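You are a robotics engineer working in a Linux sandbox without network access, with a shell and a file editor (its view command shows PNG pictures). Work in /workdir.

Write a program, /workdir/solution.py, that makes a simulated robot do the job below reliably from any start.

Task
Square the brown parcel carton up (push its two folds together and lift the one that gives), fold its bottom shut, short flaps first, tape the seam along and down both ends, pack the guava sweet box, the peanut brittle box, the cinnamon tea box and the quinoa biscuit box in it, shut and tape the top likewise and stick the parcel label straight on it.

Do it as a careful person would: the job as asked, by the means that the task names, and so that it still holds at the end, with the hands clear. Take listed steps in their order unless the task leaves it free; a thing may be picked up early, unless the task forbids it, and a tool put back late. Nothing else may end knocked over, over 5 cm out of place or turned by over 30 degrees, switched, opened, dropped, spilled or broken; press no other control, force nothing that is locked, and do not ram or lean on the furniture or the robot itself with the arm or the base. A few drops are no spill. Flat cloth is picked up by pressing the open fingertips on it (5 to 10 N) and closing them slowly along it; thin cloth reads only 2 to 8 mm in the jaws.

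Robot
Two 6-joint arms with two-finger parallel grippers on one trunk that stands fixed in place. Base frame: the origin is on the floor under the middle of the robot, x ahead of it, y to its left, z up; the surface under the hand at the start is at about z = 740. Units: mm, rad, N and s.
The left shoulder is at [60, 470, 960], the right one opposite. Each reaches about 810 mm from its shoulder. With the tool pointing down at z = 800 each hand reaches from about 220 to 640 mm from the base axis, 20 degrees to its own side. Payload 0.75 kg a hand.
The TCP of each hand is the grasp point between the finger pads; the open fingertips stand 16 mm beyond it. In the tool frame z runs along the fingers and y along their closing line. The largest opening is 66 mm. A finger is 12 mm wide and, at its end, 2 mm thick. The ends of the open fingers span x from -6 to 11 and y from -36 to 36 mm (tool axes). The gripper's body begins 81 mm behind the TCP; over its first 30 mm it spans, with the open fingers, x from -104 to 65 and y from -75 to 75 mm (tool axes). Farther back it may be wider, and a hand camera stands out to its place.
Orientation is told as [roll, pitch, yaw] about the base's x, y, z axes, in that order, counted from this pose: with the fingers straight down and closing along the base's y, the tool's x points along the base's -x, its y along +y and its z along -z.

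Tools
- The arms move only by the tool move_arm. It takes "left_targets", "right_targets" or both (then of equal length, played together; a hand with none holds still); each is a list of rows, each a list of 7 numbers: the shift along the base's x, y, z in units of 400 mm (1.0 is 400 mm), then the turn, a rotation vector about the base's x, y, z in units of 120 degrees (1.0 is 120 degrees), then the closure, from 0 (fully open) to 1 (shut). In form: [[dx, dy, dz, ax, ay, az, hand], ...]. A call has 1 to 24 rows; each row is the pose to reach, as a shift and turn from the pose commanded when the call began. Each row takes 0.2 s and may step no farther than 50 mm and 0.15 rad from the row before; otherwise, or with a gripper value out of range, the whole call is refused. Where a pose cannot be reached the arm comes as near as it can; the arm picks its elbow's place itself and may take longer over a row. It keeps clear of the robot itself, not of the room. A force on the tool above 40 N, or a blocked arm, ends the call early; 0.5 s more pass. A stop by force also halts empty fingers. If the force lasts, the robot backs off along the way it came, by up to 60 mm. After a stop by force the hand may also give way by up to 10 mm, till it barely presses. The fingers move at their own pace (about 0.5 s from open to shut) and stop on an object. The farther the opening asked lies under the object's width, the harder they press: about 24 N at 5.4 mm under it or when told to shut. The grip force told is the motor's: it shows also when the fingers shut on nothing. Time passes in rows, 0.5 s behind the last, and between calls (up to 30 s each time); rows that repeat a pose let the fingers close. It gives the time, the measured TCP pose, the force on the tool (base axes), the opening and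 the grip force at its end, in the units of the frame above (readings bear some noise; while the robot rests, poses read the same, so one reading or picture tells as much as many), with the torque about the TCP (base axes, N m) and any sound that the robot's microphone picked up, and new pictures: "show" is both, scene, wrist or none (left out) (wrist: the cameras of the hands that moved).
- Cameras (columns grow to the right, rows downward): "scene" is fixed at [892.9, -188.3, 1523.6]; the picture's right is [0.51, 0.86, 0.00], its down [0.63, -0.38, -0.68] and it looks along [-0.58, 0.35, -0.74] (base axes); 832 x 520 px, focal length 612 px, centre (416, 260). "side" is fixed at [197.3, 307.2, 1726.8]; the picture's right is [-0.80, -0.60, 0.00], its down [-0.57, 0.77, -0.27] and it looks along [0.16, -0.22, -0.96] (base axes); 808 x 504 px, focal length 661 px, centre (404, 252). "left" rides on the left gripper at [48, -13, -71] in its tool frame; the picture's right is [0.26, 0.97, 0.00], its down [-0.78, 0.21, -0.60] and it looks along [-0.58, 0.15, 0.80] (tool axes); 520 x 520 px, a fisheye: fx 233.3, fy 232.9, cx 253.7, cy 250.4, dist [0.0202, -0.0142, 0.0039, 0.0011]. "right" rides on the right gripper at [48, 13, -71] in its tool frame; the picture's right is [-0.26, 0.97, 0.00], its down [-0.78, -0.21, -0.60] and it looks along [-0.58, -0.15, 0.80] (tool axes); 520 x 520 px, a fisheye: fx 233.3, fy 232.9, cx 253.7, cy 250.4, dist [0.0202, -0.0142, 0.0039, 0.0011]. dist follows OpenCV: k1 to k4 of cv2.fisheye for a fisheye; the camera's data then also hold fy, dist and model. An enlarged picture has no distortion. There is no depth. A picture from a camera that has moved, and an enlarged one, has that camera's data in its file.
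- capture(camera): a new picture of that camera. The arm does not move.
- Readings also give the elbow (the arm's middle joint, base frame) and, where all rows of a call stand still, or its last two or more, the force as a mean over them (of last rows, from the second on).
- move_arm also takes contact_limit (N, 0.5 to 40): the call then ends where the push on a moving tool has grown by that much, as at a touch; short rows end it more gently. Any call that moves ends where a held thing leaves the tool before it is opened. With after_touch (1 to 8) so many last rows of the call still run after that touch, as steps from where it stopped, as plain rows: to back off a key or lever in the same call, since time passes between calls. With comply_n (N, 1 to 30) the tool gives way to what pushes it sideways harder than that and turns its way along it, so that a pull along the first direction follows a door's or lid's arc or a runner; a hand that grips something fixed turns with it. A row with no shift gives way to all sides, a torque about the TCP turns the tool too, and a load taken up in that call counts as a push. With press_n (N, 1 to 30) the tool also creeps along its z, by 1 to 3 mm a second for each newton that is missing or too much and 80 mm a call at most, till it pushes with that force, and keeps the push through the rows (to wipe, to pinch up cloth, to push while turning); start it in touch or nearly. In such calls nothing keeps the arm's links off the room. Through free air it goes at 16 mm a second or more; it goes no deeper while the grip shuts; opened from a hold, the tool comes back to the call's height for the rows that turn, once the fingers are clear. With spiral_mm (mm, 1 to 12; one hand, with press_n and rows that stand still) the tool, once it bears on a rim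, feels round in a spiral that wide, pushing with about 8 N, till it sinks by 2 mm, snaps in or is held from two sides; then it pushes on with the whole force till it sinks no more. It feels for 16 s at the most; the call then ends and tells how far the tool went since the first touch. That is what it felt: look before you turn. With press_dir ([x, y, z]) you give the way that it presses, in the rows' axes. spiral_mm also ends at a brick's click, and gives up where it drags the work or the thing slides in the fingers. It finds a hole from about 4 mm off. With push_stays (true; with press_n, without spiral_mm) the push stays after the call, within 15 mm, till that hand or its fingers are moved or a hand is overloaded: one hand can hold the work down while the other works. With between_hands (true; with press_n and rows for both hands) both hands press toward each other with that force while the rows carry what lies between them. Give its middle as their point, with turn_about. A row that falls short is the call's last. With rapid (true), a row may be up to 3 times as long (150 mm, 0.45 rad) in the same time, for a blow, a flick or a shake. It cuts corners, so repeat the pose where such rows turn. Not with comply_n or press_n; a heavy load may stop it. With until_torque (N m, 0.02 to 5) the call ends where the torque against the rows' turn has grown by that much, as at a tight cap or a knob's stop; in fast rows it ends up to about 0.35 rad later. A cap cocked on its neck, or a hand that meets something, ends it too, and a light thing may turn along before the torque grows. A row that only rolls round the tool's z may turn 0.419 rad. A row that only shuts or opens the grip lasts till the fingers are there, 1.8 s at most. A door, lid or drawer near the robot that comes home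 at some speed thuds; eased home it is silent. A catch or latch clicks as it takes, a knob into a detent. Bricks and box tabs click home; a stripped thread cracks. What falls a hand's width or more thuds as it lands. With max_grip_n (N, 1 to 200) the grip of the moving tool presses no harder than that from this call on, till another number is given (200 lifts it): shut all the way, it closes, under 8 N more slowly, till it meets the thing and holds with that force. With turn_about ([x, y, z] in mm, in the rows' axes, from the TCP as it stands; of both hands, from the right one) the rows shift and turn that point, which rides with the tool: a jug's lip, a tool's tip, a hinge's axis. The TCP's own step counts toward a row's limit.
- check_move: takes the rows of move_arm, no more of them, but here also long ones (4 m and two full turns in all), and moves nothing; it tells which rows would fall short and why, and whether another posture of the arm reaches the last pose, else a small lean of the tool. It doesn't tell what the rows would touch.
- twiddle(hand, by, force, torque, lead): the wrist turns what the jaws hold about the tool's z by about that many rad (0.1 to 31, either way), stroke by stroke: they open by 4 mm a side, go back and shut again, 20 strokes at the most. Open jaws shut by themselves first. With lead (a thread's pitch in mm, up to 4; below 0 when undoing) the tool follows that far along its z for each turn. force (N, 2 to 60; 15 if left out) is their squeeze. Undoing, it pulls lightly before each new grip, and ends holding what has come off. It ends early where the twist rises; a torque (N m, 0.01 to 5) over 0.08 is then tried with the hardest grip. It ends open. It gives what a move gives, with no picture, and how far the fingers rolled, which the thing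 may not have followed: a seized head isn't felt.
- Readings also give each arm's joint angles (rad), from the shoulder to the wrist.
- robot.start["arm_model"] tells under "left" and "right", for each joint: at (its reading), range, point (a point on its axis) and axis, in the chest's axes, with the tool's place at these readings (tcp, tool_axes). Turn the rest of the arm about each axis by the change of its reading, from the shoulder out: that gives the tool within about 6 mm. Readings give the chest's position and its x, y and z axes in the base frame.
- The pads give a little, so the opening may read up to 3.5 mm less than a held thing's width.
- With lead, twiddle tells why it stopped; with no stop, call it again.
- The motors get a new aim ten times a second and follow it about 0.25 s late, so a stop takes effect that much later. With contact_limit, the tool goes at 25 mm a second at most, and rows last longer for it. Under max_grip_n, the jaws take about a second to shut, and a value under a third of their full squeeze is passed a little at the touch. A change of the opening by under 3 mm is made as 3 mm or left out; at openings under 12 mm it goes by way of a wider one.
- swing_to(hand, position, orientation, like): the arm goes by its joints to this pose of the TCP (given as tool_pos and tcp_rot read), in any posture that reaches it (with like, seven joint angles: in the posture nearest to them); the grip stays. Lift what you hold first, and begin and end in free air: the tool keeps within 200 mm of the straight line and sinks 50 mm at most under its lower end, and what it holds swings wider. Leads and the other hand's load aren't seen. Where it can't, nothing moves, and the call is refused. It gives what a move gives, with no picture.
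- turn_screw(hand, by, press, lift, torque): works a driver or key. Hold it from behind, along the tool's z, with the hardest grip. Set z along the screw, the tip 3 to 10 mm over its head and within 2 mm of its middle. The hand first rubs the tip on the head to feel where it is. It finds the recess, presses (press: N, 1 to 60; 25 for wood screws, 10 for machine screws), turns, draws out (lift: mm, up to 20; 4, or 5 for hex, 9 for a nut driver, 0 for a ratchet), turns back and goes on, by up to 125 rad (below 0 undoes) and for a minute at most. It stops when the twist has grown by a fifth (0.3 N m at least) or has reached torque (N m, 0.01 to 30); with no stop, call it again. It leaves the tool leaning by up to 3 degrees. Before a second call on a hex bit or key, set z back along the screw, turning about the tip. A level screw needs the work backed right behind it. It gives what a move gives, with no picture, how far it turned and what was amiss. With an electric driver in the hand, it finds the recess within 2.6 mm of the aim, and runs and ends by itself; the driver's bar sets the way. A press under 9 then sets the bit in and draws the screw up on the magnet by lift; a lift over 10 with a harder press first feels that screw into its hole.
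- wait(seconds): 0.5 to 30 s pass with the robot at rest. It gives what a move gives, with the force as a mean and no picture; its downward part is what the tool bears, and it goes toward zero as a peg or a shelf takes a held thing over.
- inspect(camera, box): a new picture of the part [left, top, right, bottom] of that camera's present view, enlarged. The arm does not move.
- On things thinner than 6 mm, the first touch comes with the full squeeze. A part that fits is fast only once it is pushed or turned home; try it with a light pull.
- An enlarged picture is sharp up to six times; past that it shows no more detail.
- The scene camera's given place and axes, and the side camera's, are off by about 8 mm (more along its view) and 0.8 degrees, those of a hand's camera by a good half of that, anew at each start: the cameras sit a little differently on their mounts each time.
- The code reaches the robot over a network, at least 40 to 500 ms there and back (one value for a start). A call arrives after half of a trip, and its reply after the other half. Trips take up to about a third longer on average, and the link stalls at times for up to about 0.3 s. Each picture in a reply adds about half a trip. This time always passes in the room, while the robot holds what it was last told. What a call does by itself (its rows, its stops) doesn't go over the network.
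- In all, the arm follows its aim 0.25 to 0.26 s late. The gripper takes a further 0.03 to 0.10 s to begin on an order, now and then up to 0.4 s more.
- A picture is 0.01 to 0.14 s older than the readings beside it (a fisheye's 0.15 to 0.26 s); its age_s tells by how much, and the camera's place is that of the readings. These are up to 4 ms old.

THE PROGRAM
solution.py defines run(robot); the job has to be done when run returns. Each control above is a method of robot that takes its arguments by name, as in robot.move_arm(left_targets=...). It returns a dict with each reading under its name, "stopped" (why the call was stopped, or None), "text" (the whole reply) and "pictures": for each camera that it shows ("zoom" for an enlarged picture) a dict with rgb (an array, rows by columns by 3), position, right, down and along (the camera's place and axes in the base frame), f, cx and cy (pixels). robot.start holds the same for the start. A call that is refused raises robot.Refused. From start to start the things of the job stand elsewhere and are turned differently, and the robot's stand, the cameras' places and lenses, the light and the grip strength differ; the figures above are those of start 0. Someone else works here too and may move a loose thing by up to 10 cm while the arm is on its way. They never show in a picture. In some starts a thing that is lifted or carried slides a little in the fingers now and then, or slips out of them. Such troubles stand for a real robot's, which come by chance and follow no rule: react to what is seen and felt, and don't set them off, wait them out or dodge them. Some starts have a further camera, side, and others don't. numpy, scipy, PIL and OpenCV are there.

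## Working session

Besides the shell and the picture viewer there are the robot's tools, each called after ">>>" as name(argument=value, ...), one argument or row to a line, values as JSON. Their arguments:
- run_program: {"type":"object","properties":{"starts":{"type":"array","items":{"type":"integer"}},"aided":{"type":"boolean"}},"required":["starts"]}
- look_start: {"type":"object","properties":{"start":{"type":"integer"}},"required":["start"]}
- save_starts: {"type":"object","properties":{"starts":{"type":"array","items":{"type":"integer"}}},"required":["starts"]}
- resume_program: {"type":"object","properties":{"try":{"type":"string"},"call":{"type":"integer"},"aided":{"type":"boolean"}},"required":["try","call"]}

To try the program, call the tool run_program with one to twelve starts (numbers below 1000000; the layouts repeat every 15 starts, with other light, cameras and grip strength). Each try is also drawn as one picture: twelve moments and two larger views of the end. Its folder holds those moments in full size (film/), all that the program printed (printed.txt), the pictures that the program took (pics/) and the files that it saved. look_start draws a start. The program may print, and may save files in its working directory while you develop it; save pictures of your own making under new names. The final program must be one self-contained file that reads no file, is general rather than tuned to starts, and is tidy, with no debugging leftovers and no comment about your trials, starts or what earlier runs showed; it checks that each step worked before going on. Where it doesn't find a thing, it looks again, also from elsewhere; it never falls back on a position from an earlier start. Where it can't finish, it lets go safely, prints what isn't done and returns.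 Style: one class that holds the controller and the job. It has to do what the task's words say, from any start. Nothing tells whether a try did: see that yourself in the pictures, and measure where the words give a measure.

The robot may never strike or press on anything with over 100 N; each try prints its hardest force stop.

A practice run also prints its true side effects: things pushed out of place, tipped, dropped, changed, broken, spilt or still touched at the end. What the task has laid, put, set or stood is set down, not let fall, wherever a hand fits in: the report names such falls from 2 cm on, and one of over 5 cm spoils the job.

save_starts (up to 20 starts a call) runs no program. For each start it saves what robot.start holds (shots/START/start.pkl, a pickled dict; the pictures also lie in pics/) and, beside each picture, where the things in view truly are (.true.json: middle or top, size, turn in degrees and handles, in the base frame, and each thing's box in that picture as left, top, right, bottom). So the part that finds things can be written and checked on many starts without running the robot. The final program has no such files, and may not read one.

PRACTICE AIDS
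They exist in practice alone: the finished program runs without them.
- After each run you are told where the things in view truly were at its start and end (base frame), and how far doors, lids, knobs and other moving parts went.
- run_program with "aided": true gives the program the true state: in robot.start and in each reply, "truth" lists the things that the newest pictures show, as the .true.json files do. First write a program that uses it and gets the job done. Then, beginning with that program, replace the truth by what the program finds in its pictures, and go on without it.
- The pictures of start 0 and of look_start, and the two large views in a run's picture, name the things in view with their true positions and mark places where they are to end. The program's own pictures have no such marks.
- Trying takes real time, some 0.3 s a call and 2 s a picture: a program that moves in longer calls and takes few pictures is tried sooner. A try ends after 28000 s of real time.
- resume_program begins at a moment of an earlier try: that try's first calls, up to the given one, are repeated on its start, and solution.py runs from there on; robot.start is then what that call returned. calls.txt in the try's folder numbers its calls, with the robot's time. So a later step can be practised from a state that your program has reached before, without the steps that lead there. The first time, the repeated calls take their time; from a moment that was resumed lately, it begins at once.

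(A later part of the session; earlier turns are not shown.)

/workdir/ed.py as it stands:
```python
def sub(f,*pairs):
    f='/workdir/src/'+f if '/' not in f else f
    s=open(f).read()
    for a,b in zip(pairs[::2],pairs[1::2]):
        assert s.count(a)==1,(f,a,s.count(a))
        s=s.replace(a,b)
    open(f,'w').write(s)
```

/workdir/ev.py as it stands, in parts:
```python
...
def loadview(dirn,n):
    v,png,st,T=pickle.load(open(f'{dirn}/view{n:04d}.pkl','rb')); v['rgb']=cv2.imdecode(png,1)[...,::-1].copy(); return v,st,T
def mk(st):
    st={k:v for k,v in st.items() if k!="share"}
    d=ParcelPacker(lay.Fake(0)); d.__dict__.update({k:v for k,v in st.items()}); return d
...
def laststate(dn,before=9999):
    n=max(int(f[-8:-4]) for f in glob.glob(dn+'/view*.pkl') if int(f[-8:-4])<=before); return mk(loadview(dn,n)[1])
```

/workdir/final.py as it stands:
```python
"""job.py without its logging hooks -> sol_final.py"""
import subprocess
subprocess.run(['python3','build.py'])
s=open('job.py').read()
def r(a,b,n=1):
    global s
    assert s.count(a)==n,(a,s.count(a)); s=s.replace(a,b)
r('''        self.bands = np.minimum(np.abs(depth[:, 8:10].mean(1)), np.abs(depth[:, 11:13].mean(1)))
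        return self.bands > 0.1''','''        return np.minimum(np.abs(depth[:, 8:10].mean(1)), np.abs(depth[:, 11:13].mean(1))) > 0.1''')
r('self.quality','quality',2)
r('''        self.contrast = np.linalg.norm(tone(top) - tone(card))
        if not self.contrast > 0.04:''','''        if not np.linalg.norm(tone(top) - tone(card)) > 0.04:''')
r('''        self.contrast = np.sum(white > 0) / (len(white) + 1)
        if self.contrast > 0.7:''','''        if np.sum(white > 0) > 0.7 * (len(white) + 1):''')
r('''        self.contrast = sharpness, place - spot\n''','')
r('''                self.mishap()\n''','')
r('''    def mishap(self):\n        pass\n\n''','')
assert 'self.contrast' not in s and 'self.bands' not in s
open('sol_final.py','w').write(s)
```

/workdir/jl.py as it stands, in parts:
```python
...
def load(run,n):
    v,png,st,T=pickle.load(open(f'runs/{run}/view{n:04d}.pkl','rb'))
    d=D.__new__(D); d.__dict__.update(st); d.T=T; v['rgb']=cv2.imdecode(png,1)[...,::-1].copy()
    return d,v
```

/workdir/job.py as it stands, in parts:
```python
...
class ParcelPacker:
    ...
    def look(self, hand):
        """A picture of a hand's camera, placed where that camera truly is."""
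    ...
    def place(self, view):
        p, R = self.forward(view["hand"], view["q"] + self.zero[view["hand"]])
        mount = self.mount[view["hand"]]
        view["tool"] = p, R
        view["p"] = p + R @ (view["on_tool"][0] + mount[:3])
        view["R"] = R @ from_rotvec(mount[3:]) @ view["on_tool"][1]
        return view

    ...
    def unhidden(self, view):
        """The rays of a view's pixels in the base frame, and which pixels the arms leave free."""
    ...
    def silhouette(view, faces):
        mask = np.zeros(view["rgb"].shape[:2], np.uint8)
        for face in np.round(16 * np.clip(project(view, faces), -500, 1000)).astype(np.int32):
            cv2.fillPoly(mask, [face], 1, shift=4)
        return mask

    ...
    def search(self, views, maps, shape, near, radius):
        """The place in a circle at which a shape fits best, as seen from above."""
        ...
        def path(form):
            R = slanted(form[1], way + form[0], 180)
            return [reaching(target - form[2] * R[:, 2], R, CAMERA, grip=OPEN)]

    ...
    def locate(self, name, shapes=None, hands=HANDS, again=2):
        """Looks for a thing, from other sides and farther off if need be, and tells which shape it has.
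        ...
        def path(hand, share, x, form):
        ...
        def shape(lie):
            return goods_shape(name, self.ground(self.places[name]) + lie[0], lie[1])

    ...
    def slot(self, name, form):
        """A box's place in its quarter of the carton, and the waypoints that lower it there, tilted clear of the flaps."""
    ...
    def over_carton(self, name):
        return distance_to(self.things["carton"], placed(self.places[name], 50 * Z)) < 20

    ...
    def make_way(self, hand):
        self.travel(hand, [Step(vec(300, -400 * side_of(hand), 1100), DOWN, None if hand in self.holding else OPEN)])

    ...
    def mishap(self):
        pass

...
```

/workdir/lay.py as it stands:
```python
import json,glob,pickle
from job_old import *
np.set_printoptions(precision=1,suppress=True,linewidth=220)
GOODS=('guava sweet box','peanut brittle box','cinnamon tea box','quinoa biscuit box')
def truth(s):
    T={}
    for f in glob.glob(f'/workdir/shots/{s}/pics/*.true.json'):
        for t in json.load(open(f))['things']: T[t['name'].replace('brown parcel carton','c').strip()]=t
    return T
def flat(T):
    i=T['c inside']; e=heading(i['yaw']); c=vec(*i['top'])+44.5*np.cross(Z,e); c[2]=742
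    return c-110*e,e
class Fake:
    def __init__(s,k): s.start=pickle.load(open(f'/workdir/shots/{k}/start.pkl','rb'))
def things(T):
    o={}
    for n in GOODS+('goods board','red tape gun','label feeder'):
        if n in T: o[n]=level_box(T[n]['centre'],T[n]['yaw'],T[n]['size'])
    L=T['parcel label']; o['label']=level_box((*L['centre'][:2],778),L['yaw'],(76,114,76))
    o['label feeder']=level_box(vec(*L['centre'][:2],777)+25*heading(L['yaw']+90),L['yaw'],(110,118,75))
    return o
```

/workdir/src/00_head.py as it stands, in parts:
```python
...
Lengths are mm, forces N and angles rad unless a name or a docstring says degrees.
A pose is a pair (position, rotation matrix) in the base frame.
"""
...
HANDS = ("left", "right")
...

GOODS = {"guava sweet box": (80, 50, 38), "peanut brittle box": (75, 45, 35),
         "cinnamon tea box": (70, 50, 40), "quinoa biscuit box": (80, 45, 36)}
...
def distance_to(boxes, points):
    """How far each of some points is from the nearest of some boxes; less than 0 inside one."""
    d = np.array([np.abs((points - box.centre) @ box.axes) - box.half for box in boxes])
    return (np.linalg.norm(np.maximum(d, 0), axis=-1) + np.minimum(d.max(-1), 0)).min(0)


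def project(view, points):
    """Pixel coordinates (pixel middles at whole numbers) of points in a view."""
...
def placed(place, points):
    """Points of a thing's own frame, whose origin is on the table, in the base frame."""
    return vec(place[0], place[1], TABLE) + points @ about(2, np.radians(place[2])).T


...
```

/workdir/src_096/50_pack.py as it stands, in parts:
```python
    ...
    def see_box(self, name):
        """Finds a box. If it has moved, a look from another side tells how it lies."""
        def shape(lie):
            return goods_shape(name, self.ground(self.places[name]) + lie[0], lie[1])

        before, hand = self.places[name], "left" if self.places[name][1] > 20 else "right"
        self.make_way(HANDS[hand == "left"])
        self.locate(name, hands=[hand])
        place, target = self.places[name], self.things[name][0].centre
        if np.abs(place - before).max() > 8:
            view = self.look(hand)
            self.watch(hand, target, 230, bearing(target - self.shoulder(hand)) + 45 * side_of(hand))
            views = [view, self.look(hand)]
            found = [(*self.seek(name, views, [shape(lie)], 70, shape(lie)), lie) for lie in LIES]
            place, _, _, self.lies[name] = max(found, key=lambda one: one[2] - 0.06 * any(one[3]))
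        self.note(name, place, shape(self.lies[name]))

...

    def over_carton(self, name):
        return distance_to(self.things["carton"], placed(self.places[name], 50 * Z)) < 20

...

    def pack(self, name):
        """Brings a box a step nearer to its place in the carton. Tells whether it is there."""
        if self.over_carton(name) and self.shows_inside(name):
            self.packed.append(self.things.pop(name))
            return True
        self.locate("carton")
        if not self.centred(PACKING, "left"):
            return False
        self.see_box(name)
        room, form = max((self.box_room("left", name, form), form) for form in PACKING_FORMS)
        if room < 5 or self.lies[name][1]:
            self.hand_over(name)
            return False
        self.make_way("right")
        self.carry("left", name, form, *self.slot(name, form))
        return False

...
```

View /workdir/v/pe.png

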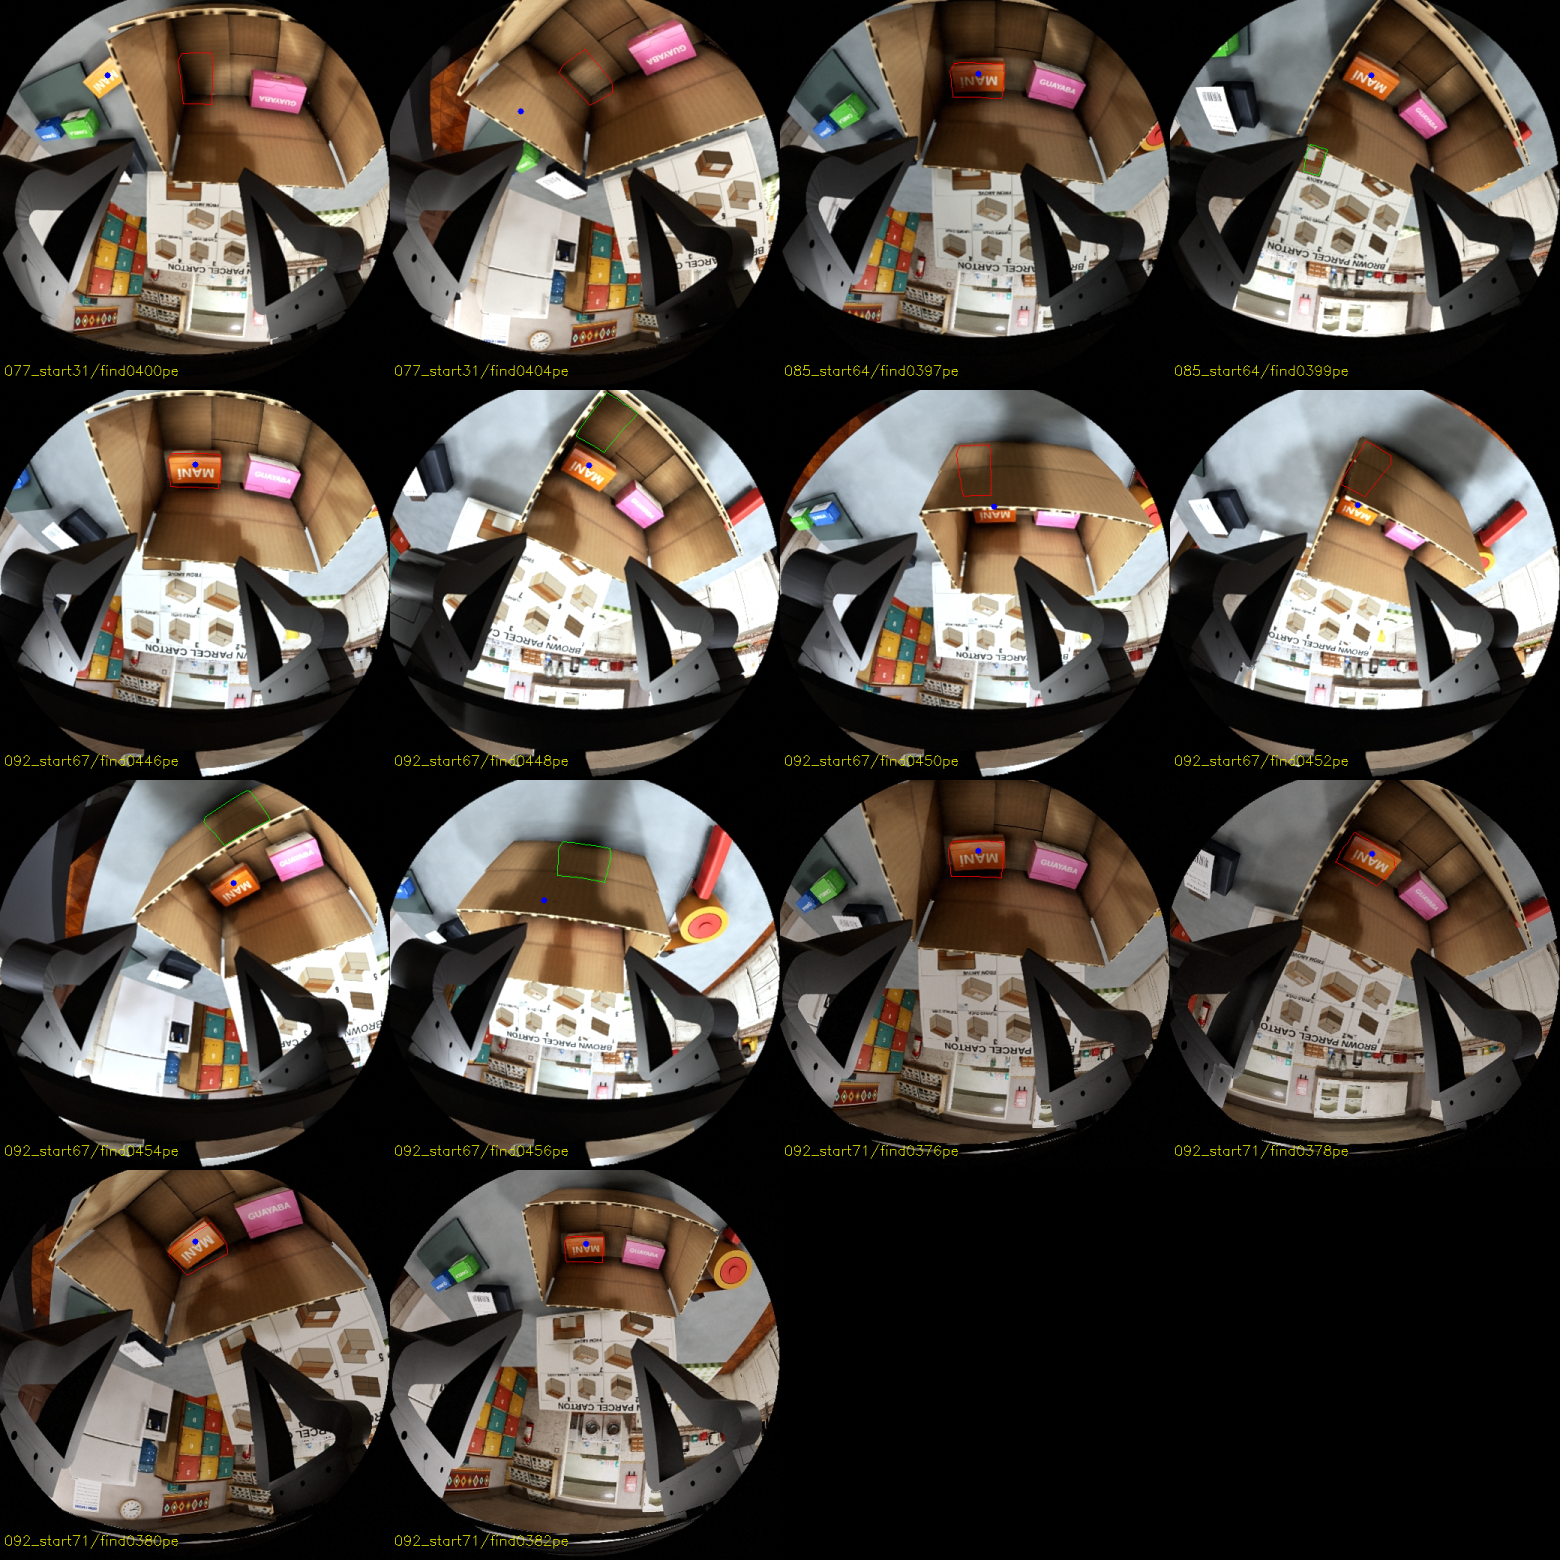

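```bash
cd /workdir && grep -n "packed" src/*.py | cut -c1-200; grep -n "def keep_off" -A12 src/10_control.py; grep -h " inside " runs/0[89]*/log.txt | awk '{print $3,$5}' | sort | awk '{a[$1]=a[$1]" "substr($2,2)} END{for(k in a)print k,a[k]}'; grep -l " inside peanut" runs/0[89]*/log.txt | wc -l
```

```text
src/10_control.py:18:        self.rim, self.hold, self.holding, self.packed, self.trail = 0.0, GUN_HOLD, {}, [], []
src/30_carton.py:208:        drag, M = (0.7 + 0.5 * len(self.packed)) * unit(way), turn(Z, goal[2] - place[2])
src/50_pack.py:102:            self.packed.append(self.things.pop(name))
265:    def keep_off(self, x):
266-        """Marks the table beyond the work as taken by the placard, which leans back."""
267-        axes = turn(Y, 20)
268-        self.things["background"] = [Box(vec(x, 250, TABLE) + axes @ vec(300, 0, 100), axes, vec(300, 250, 300))]
269-
270-    def clearances(self, hand, q, grip=None, skip=(), fingers=True):
271-        """How near an arm in a posture comes to each known thing, to the other arm, and to tilting its load over."""
272-        mine = self.balls(hand, q, self.grip[hand] if grip is None else grip, fingers)
273-        gaps = {name: (distance_to(boxes, mine[:, :3]) - mine[:, 3]).min()
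274-                for name, boxes in self.things.items() if name not in skip}
275-        base = level_box(self.shoulder(hand) - 60 * Z, 0, (170, 170, 170))
276-        gaps["shoulder"] = (distance_to([base], mine[:-8, :3]) - mine[:-8, 3]).min()
277-        if hand in self.holding:
peanut  .02 .03 .04 .05 .05 .05 .05 .06 .06 .07 .07 .07 .07 .08 .08 .08 .09 .09 .10 .10 .10 .12 .12 .12 .13 .13 .13 .14 .15 .16 .18
guava  .13 .13 .13 .13 .13 .14 .14 .14 .14 .14 .14 .14 .14 .14 .14 .14 .14 .14 .14 .14 .15 .15 .15 .15 .15 .15 .15 .15 .15 .16 .16
quinoa  .36 .38 .38 .39 .39 .40 .40 .40 .41 .41 .41 .42 .42 .42 .43 .43 .43 .43 .43 .43 .44 .44 .44 .44 .44 .44 .45 .45 .45 .45 .46
cinnam  .27 .28 .29 .29 .29 .29 .29 .29 .29 .30 .30 .30 .30 .30 .30 .30 .31 .31 .31 .31 .31 .31 .31 .31 .32 .32 .32 .33 .34 .34 .35
31
```

```bash
cd /workdir && cat > t78.py <<'EOF'
"""views of shows_inside for the peanut box (pos) and of its empty slot when the guava box was checked (neg)"""
from ev import *
import re
out=[]; name='peanut brittle box'
for lg in sorted(glob.glob('runs/0[789]*/log.txt')):
    dn=os.path.dirname(lg); L=open(lg).read()
    if ' inside peanut' not in L: continue
    m=re.search(r'(\d+) +inside peanut',L); n1=int(m.group(1)); m=re.search(r'(\d+) +inside guava',L); n0=m and int(m.group(1))
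    ns=sorted(int(f[-8:-4]) for f in glob.glob(dn+'/view*.pkl')); pos=None
    for n in ns:
        if n1-25<n<=n1:
            v,st,T=loadview(dn,n); d=mk(st)
            if d.over_carton(name): pos=(dn,n); break
    out.append((pos,n0 and (dn,n0)))
pickle.dump(out,open('t78.pkl','wb')); ims=[]
for pos,neg in out:
    if not pos: continue
    v,st,T=loadview(*pos); d=mk(st); v=d.place(v); top=placed(d.places[name],d.shapes[name][-1:]); im=v['rgb'][...,::-1].copy()
    cv2.drawContours(im,cv2.findContours(d.silhouette(v,top),cv2.RETR_LIST,cv2.CHAIN_APPROX_NONE)[0],-1,(0,255,0),1)
    c=project(v,top.mean((0,1))); im=cv2.getRectSubPix(im,(130,130),tuple(c.tolist())); im=cv2.resize(im,(195,195)); cv2.putText(im,pos[0][5:],(3,12),0,.45,(0,255,255),1); ims.append(im)
while len(ims)%8: ims.append(ims[0]*0)
cv2.imwrite('v/pe.png',np.vstack([np.hstack(ims[i:i+8]) for i in range(0,len(ims),8)])); print(len(out))
EOF
python3 t78.py
```

```text
41
```

View /workdir/v/pe.png

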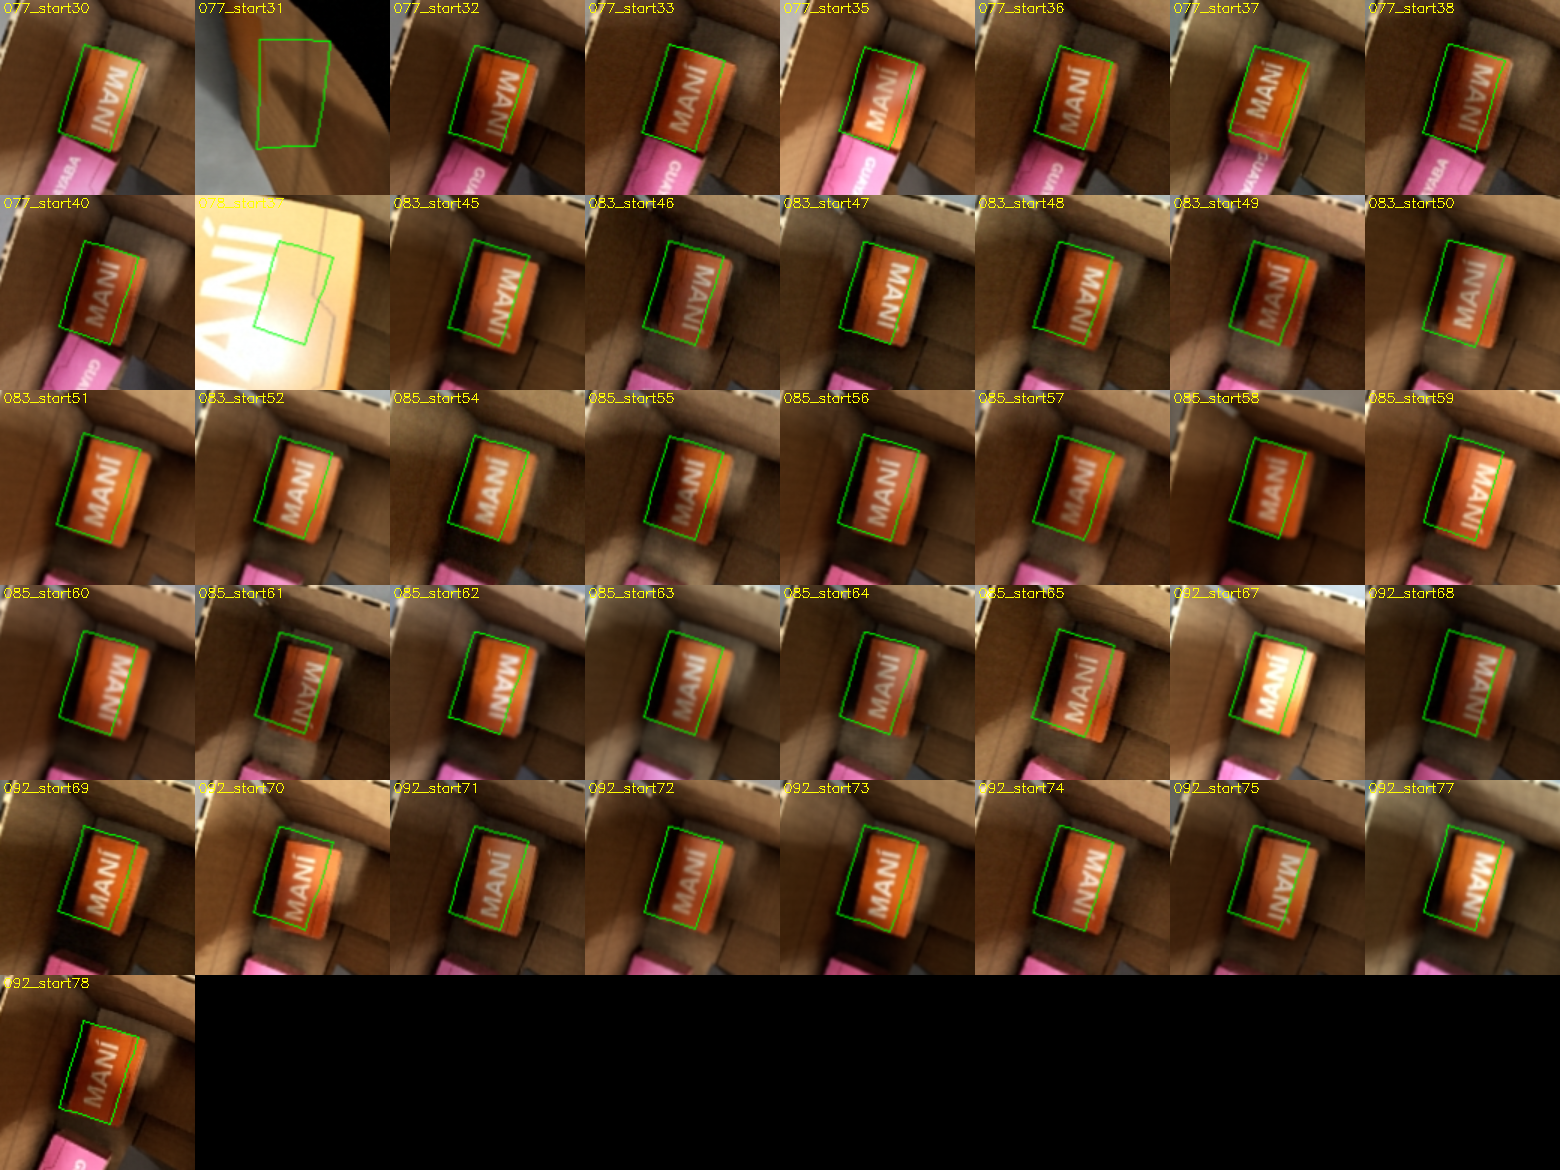

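```bash
cd /workdir && cat > t79.py <<'EOF'
from ev import *
name='peanut brittle box'
def score(d,v,place,shape):
    def tones(faces):
        rgb=v['rgb'][(d.silhouette(v,faces)>0)&d.unhidden(v)[1]]+5.0
        return rgb/rgb.sum(1,keepdims=True)
    t,c=tones(placed(place,shape[-1:])),tones(placed(d.places['carton'],d.shapes['carton'][:6]))
    if len(t)<100: return [np.nan]*3
    off=np.linalg.norm(t-np.median(c,0),axis=1); own=np.linalg.norm(t-np.median(t,0),axis=1)
    return [np.linalg.norm(np.median(t,0)-np.median(c,0)),np.percentile(off,80),np.percentile(own,80)]
P,N,M=[],[],[]
for pos,neg in pickle.load(open('t78.pkl','rb')):
    if not pos or '077_start31' in pos[0] or '078' in pos[0]: continue
    v,st,T=loadview(*pos); d=mk(st); v=d.place(v); sh=d.shapes[name]; P.append(score(d,v,d.places[name],sh))
    M.append(score(d,v,d.slot('quinoa biscuit box',(10,1,12))[0],sh))
    if neg and os.path.exists(f'{neg[0]}/view{neg[1]:04d}.pkl'):
        v,st,T=loadview(*neg); d=mk(st); v=d.place(v); N.append(score(d,v,d.slot(name,(10,1,12))[0],sh))
np.set_printoptions(precision=3)
for k,A in(('box',P),('empty far',N),('empty near',M)): A=np.array(A); print(k,len(A),np.isnan(A[:,0]).sum()); print(np.nanpercentile(A,[0,5,50,95,100],axis=0).T)
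EOF
python3 t79.py; grep -h "box has slipped" runs/0[789]*/log.txt | cut -c1-150
```

```text
box 39 0
[[0.02  0.037 0.096 0.168 0.223]
 [0.14  0.153 0.205 0.264 0.269]
 [0.135 0.143 0.166 0.202 0.206]]
empty far 39 2
[[0.001 0.005 0.03  0.062 0.069]
 [0.05  0.053 0.084 0.128 0.14 ]
 [0.051 0.059 0.086 0.105 0.106]]
empty near 39 0
[[0.008 0.009 0.035 0.081 0.105]
 [0.023 0.025 0.06  0.106 0.151]
 [0.014 0.018 0.03  0.046 0.066]]
 406 TROUBLE the guava sweet box has slipped from the left hand [('<lambda>', 1645), ('pack', 1460), ('carry', 1438)]
 515 TROUBLE the quinoa biscuit box has slipped from the right hand [('<lambda>', 1645), ('pack', 1457), ('hand_over', 1481)]
 384 TROUBLE the peanut brittle box has slipped from the right hand [('<lambda>', 1751), ('pack', 1549), ('hand_over', 1571)]
 534 TROUBLE the cinnamon tea box has slipped from the right hand [('<lambda>', 1751), ('pack', 1549), ('hand_over', 1571)]
 589 TROUBLE the quinoa biscuit box has slipped from the left hand [('<lambda>', 1751), ('pack', 1552), ('carry', 1507)]
 606 TROUBLE the quinoa biscuit box has slipped from the left hand [('<lambda>', 1751), ('pack', 1552), ('carry', 1506)]
 476 TROUBLE the quinoa biscuit box has slipped from the right hand [('<lambda>', 1833), ('pack', 1627), ('hand_over', 1649)]
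 517 TROUBLE the cinnamon tea box has slipped from the left hand [('<lambda>', 1833), ('pack', 1630), ('carry', 1585)]
 450 TROUBLE the cinnamon tea box has slipped from the left hand [('<lambda>', 1872), ('pack', 1667), ('carry', 1623)]
 406 TROUBLE the cinnamon tea box has slipped from the right hand [('<lambda>', 1872), ('pack', 1664), ('hand_over', 1687)]
 390 TROUBLE the peanut brittle box has slipped from the left hand [('<lambda>', 1872), ('pack', 1667), ('carry', 1624)]
 395 TROUBLE the peanut brittle box has slipped from the right hand [('<lambda>', 1936), ('pack', 1727), ('hand_over', 1750)]
```

```bash
cd /workdir && cat > /tmp/e.py <<'EOF'
import sys; sys.path.insert(0,'/workdir')
from ed import sub
s=open('/workdir/src/50_pack.py').read()
a=s.index('    def over_carton(self, name):'); b=s.index('    def pack(self, name):')
s=s[:a]+'''    def over_carton(self, name, margin=20.0):
        return distance_to(self.things["carton"], placed(self.places[name], 50 * Z)) < margin

    def shows_inside(self, name):
        """Tells whether a box lies in the carton. If neither its colour nor its print shows there, it is looked for."""
        view = self.look("left")

        def tones(faces):
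            rgb = view["rgb"][(self.silhouette(view, faces) > 0) & self.unhidden(view)[1]] + 5.0
            return rgb / rgb.sum(1, keepdims=True) if len(rgb) else np.full((1, 3), np.nan)

        top = tones(placed(self.places[name], self.shapes[name][-1:]))
        card = tones(placed(self.places["carton"], self.shapes["carton"][:6]))
        colour = np.linalg.norm(np.median(top, 0) - np.median(card, 0))
        lettering = np.percentile(np.linalg.norm(top - np.median(top, 0), axis=1), 80)
        self.contrast = max(colour, lettering)
        if not (self.over_carton(name, -20) and max(colour, lettering) > 0.11):
            with suppress(Trouble):
                self.locate(name, hands=["left"])
        return self.over_carton(name, 0)

'''+s[b:]
open('/workdir/src/50_pack.py','w').write(s)
sub('50_pack.py','''        before, hand = self.places[name], "left" if self.places[name][1] > 20 else "right"
        self.make_way(HANDS[hand == "left"])
        self.locate(name, hands=[hand])
''','''        before, hand = self.places[name], "left" if self.places[name][1] > 20 else "right"
        self.make_way(HANDS[hand == "left"])
        try:
            self.locate(name, hands=[hand])
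        except Trouble:
            self.make_way(hand)
            hand = HANDS[hand == "left"]
            self.locate(name, hands=[hand])
''')
s=open('/workdir/final.py').read()
a=s.index("r('''        self.contrast = np.linalg.norm(tone"); b=s.index("r('''        self.contrast = np.sum(white")
open('/workdir/final.py','w').write(s[:a]+"r('''        self.contrast = max(colour, lettering)\\n''','')\n"+s[b:])
EOF
python3 /tmp/e.py && python3 final.py && grep -n "over_carton" src/*.py | cut -c1-160; cat sol_dev.py; for k in 79 80 82 83 84 85 86 87 88 89 90; do echo -n "$k: "; cat runs/096_start$k/printed.txt | wc -c; done | tr '\n' ' '; ls runs/096_start79/film
```

```text
src/15_sight.py:127:        for other in ["gun"] + ["carton"] * (not self.over_carton(name)) if name in GOODS else []:
src/50_pack.py:86:    def over_carton(self, name, margin=20.0):
src/50_pack.py:102:        if not (self.over_carton(name, -20) and max(colour, lettering) > 0.11):
src/50_pack.py:105:        return self.over_carton(name, 0)
src/50_pack.py:109:        if self.over_carton(name) and self.shows_inside(name):
import sys; sys.path.insert(0,'/workdir')
from dv import *
def run(robot): quiet(robot,strict=False)
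79: 0 80: 0 82: 0 83: 0 84: 0 85: 0 86: 0 87: 0 88: 0 89: 0 90: 0 00_0s.png
01_46s.png
02_135s.png
03_197s.png
04_316s.png
05_501s.png
06_773s.png
07_1006s.png
08_1246s.png
09_1458s.png
10_1795s.png
11_2141s.png
```

```bash
cd /workdir && cat > vf.py <<'EOF'
"""montage of the ends of a run: python3 vf.py 096 out"""
import sys,glob,json,os,cv2,numpy as np
tiles=[]
for dn in sorted(glob.glob(f'runs/{sys.argv[1]}_start*'),key=lambda d:int(d.split('start')[1])):
    if os.path.getsize(dn+'/printed.txt'): continue
    L=sorted(glob.glob(dn+'/pics/*_left.png'),key=lambda f:int(os.path.basename(f).split('_')[0])); R=sorted(glob.glob(dn+'/pics/*_right.png'),key=lambda f:int(os.path.basename(f).split('_')[0]))
    row=[]
    for f in(L[-1],L[-2],R[-1]):
        j=json.load(open(f[:-4]+'.json')); A=np.array([j['right'],j['down'],j['along']]); d=A@(np.array([412,258,815.])-j['position'])
        r=np.hypot(*d[:2]); c=np.array([j['cx'],j['cy']])+j['f']*np.arctan2(r,d[2])*d[:2]/r; s=int(min(330,290*233/np.linalg.norm(d)))
        row.append(cv2.resize(cv2.getRectSubPix(cv2.imread(f),(s,s),tuple(c.tolist())),(260,260),interpolation=cv2.INTER_CUBIC))
    t=np.hstack(row); cv2.putText(t,dn.split('start')[1],(4,22),0,.8,(0,0,255),2); tiles.append(t)
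if len(tiles)%2: tiles.append(tiles[0]*0)
cv2.imwrite('v/ends.png',np.vstack([np.hstack(tiles[i:i+2]) for i in range(0,len(tiles),2)]))
EOF
python3 vf.py 096
```

```text
(no output)
```

View /workdir/v/ends.png

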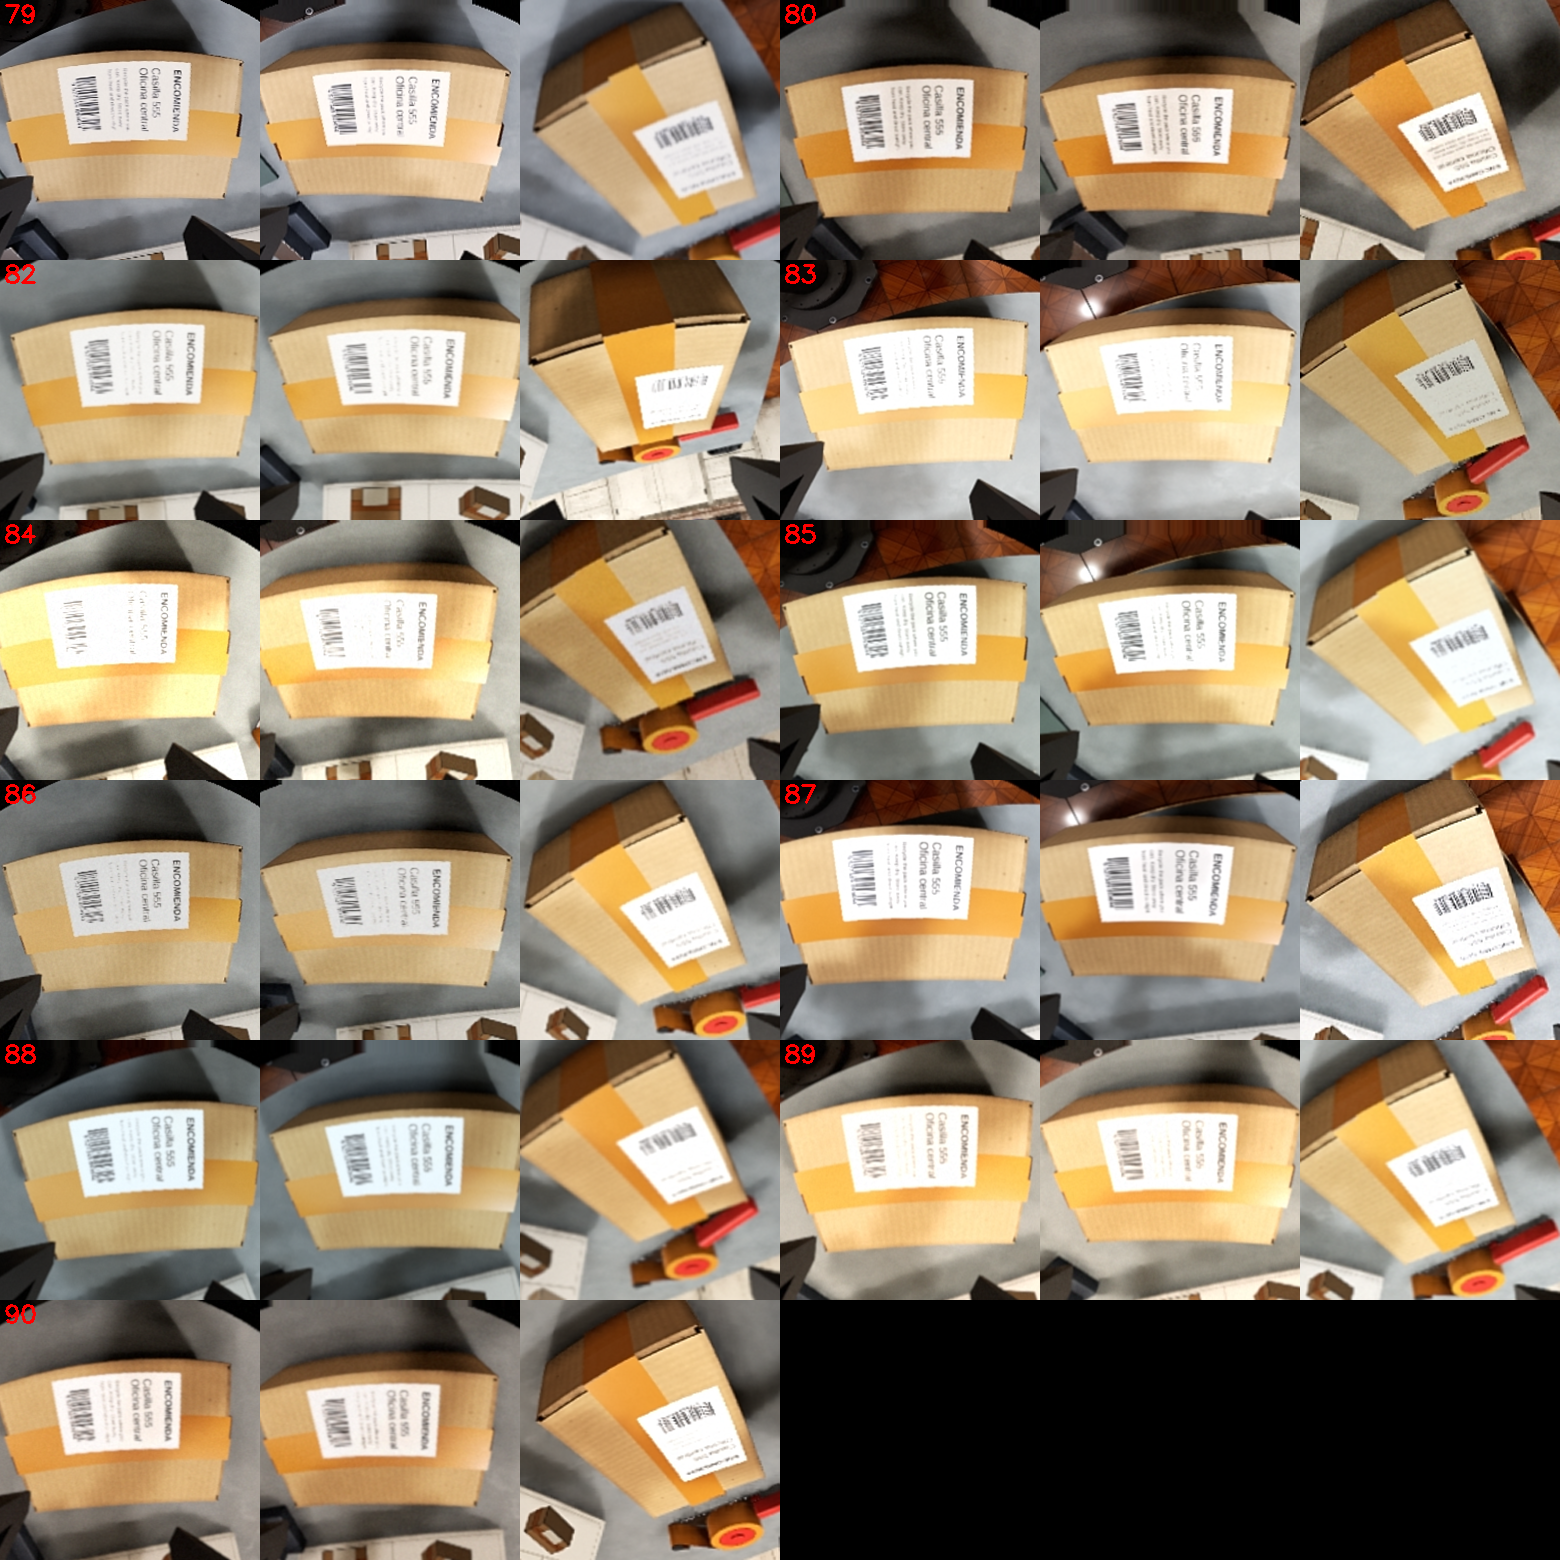

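```bash
cd /workdir && cp sol_dev.py solution.py
```

```text
(no output)
```

>>> run_program(
  starts=[81],
  aided=true,
)

```text
start 81: the program ran to its end; ended at 1948 s after 731 calls; force stops 0; side effects: none; picture: runs/097_start81/film.png
truly, at the start (base frame, mm): brown parcel carton middle [367.0, 319.0, 742.0], turned -59.0 degrees; guava sweet box middle [309.0, -248.0, 768.0], turned 11.0 degrees; brown parcel carton inside top [329.0, 296.0, 818.0], turned -59.0 degrees; peanut brittle box middle [419.0, -226.0, 766.0], turned 11.0 degrees; cinnamon tea box middle [293.0, -163.0, 769.0], turned 11.0 degrees; quinoa biscuit box middle [403.0, -142.0, 767.0], turned 11.0 degrees; parcel label middle [529.0, -77.0, 815.0], turned -90.0 degrees; brown parcel carton left top flap middle [421.0, 393.0, 748.0], turned to 0.0 degrees (shut 90.0, open 0.0); brown parcel carton front top flap middle [443.0, 365.0, 742.0], turned to 0.0 degrees (shut 90.0, open 0.0); brown parcel carton left wall middle [349.0, 349.0, 748.0], turned to 2.0 degrees (shut 90.0, open 0.0); brown parcel carton back top flap middle [521.0, 237.0, 751.0], turned to 0.0 degrees (shut 90.0, open 0.0); brown parcel carton back bottom flap middle [369.0, 145.0, 751.0], turned to 0.0 degrees (shut 90.0, open 0.0); goods board middle [356.0, -195.0, 744.0], turned 11.0 degrees; brown parcel carton back wall middle [445.0, 191.0, 751.0], turned to 178.0 degrees (shut 90.0, open 0.0); red tape gun middle [465.0, 584.0, 769.0], turned 3.0 degrees; brown parcel carton left bottom flap middle [276.0, 305.0, 748.0], turned to 0.0 degrees (shut 90.0, open 0.0)
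truly, at the end (base frame, mm): brown parcel carton middle [481.0, 245.0, 792.0], turned -103.0 degrees; guava sweet box middle [461.0, 310.0, 766.0], turned 77.0 degrees; brown parcel carton inside top [406.0, 262.0, 748.0], turned -103.0 degrees; peanut brittle box middle [431.0, 197.0, 765.0], turned -102.0 degrees; quinoa biscuit box middle [352.0, 220.0, 765.0], turned -108.0 degrees; parcel label middle [371.0, 269.0, 845.0], turned -12.0 degrees; brown parcel carton left top flap middle [422.0, 331.0, 839.0], turned to 90.0 degrees (shut 90.0, open 0.0); brown parcel carton back top flap middle [367.0, 266.0, 843.0], turned to 90.3 degrees (shut 90.0, open 0.0); brown parcel carton front top flap middle [443.0, 253.0, 843.0], turned to 90.2 degrees (shut 90.0, open 0.0); brown parcel carton back wall middle [330.0, 275.0, 792.0], turned to 91.7 degrees (shut 90.0, open 0.0); brown parcel carton left wall middle [430.0, 369.0, 792.0], turned to 88.4 degrees (shut 90.0, open 0.0); brown parcel carton right top flap middle [388.0, 188.0, 839.0], turned to 90.0 degrees (shut 90.0, open 0.0); brown parcel carton left bottom flap middle [422.0, 331.0, 745.0], turned to 89.7 degrees (shut 90.0, open 0.0); brown parcel carton back bottom flap middle [367.0, 266.0, 742.0], turned to 90.0 degrees (shut 90.0, open 0.0); brown parcel carton right wall middle [380.0, 151.0, 792.0], turned to 88.4 degrees (shut 90.0, open 0.0); brown parcel carton front bottom flap middle [443.0, 253.0, 742.0], turned to 90.0 degrees (shut 90.0, open 0.0)
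truly, parts that move: brown parcel carton left top flap turns from 90 (shut) to 0 (open) degrees: 0 at the start, -0.3 to 132.3 on the way, 90 at the end; brown parcel carton front top flap turns from 90 (shut) to 0 (open) degrees: 0 at the start, -4.2 to 90.3 on the way, 90.2 at the end; brown parcel carton left wall turns from 90 (shut) to 0 (open) degrees: 2 at the start, 2 to 135 on the way, 88.4 at the end; brown parcel carton back top flap turns from 90 (shut) to 0 (open) degrees: 0 at the start, -0.8 to 90.3 on the way, 90.3 at the end; brown parcel carton back bottom flap turns from 90 (shut) to 0 (open) degrees: 0 at the start, -3.9 to 90.3 on the way, 90 at the end; brown parcel carton back wall turns from 90 (shut) to 0 (open) degrees: 178 at the start, 45 to 178 on the way, 91.7 at the end; brown parcel carton left bottom flap turns from 90 (shut) to 0 (open) degrees: 0 at the start, 0 to 141.3 on the way, 89.7 at the end; brown parcel carton front bottom flap turns from 90 (shut) to 0 (open) degrees: 0 at the start, 0 to 90.3 on the way, 90 at the end
 731 END stage 24 t=1947
```

```bash
cd /workdir; sed -n '/== 11 /,/== 15 /p' runs/097_start81/log.txt | grep -v carton | cut -c1-150; grep -c " tape False" runs/097_start81/log.txt; grep "pressed\| tape " runs/097_start81/log.txt | cut -c1-150; cp sol_final.py solution.py; python3 -m py_compile solution.py; awk 'length>130' solution.py | wc -l
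```

```text
 314 == 11 pack the guava sweet box t=820/881
 321   loca guava  0 [ 309.  -247.8   12. ] moved [-2.   0.   1.5] err [0.  0.2 1. ] q84 
 325   conf guava  0 [ 311.2 -246.5   11. ] moved [ 2.2  1.2 -1. ] err [2.2 1.5 0. ] q80 
 344   loca guava  0 [385.5  88.2  71.8] moved [ 0.5 -1.8  1.8] err [ 3.5 -0.8  1.8] q64 
 347   conf guava  0 [386.8  89.   70.8] moved [ 1.2  0.8 -1. ] err [4.8 0.  0.8] q80 
 357   inside guava  True 0.14 [ 8.3 -0.2  1.1]
 357 == 12 pack the peanut brittle box t=939/984
 365   loca peanut 0 [ 418.2 -227.8   11.2] moved [-2.  -1.5  0.8] err [-0.8 -1.8  0.2] q80 
 369   conf peanut 0 [ 421.2 -226.    11.1] moved [ 3.   1.8 -0.1] err [2.2 0.  0.1] q90 
 388   loca peanut 0 [385.5  86.   72.4] moved [ 0.5 -4.   2.4] err [ 3.5 -1.   2.4] q67 
 391   conf peanut 0 [387.   87.   70.9] moved [ 1.5  1.  -1.5] err [5.  0.  0.9] q90 
 401   inside peanut True 0.14 [ 11.4  -3.5 179.9]
 401 == 13 pack the cinnamon tea box t=1069/1111
 409   loca cinnam 0 [ 292.2 -163.8   11. ] moved [-2.5 -1.   1.1] err [-0.8 -0.8  0. ] q74 
 413   conf cinnam 0 [ 294.8 -162.    11.2] moved [2.5 1.8 0.2] err [1.8 1.  0.2] q90 
 432   loca cinnam 0 [388.5  90.   71.8] moved [3.5 0.  1.8] err [ 3.5 -2.   1.8] q67 
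 435   conf cinnam 0 [389.2  91.2  71. ] moved [ 0.8  1.2 -0.8] err [ 4.2 -0.8  1. ] q84 
 445   inside cinnam True 0.26 [-7.5  0.8  0.2]
 445 == 14 pack the quinoa biscuit box t=1195/1235
 453   loca quinoa 0 [ 401.5 -143.    10.5] moved [-2.5 -1.2  0.1] err [-1.5 -1.  -0.5] q75 
 457   conf quinoa 0 [ 405.  -141.5   11.1] moved [3.5 1.5 0.6] err [2.  0.5 0.1] q88 
 476   loca quinoa 0 [386.8  88.2  72.1] moved [ 1.8 -1.8  2.1] err [ 4.8 -1.8  2.1] q65 
 479   conf quinoa 0 [387.2  89.   71.5] moved [ 0.5  0.8 -0.6] err [ 5.2 -1.   1.5] q87 
 489   inside quinoa True 0.40 [ -2.8  -1.2 183.5]
 489 == 15 fold the top's short flaps t=1324/1350
2
 192 == 7 tape the bottom t=500/559
 262   tape False 47 41 37 34 30 26 20 13 8 3 3 2 3 7 10 13 15 16 16 13 6
 262   tape True 79 78 76 75
 264   tape True 69 70 72 75 76 79 82 82 78 79 78 79 81 79 80 80 76 75 75 73 75
 264   tape True 78 73 73 75
 264 == 8 put the tape gun back t=695/776
 592 == 19 tape the top t=1586/1640
 661   tape False 53 48 46 43 39 35 31 25 19 13 7 1 5 10 13 15 16 16 9 10 13
 661   tape True 87 86 86 84
 663   tape True 75 72 75 80 82 83 84 84 83 83 84 84 82 82 83 83 80 79 78 76 80
 663   tape True 76 75 72 74
 663 == 20 put the tape gun back t=1776/1879
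 728   pressed True (np.float64(0.8364513116614142), array([-5. , -3.5,  1.2])) [-35.5   1.2   0.8]
0
```

```bash
cd /workdir && cp solution.py sol_098.py && rm -rf src_098 && cp -r src src_098 && head -3 solution.py && grep -c "self.contrast\|mishap()" solution.py
```

```text
"""Square, tape, pack, close and label a parcel carton with two arms.

Lengths are mm, forces N and angles rad unless a name or a docstring says degrees.
0
```

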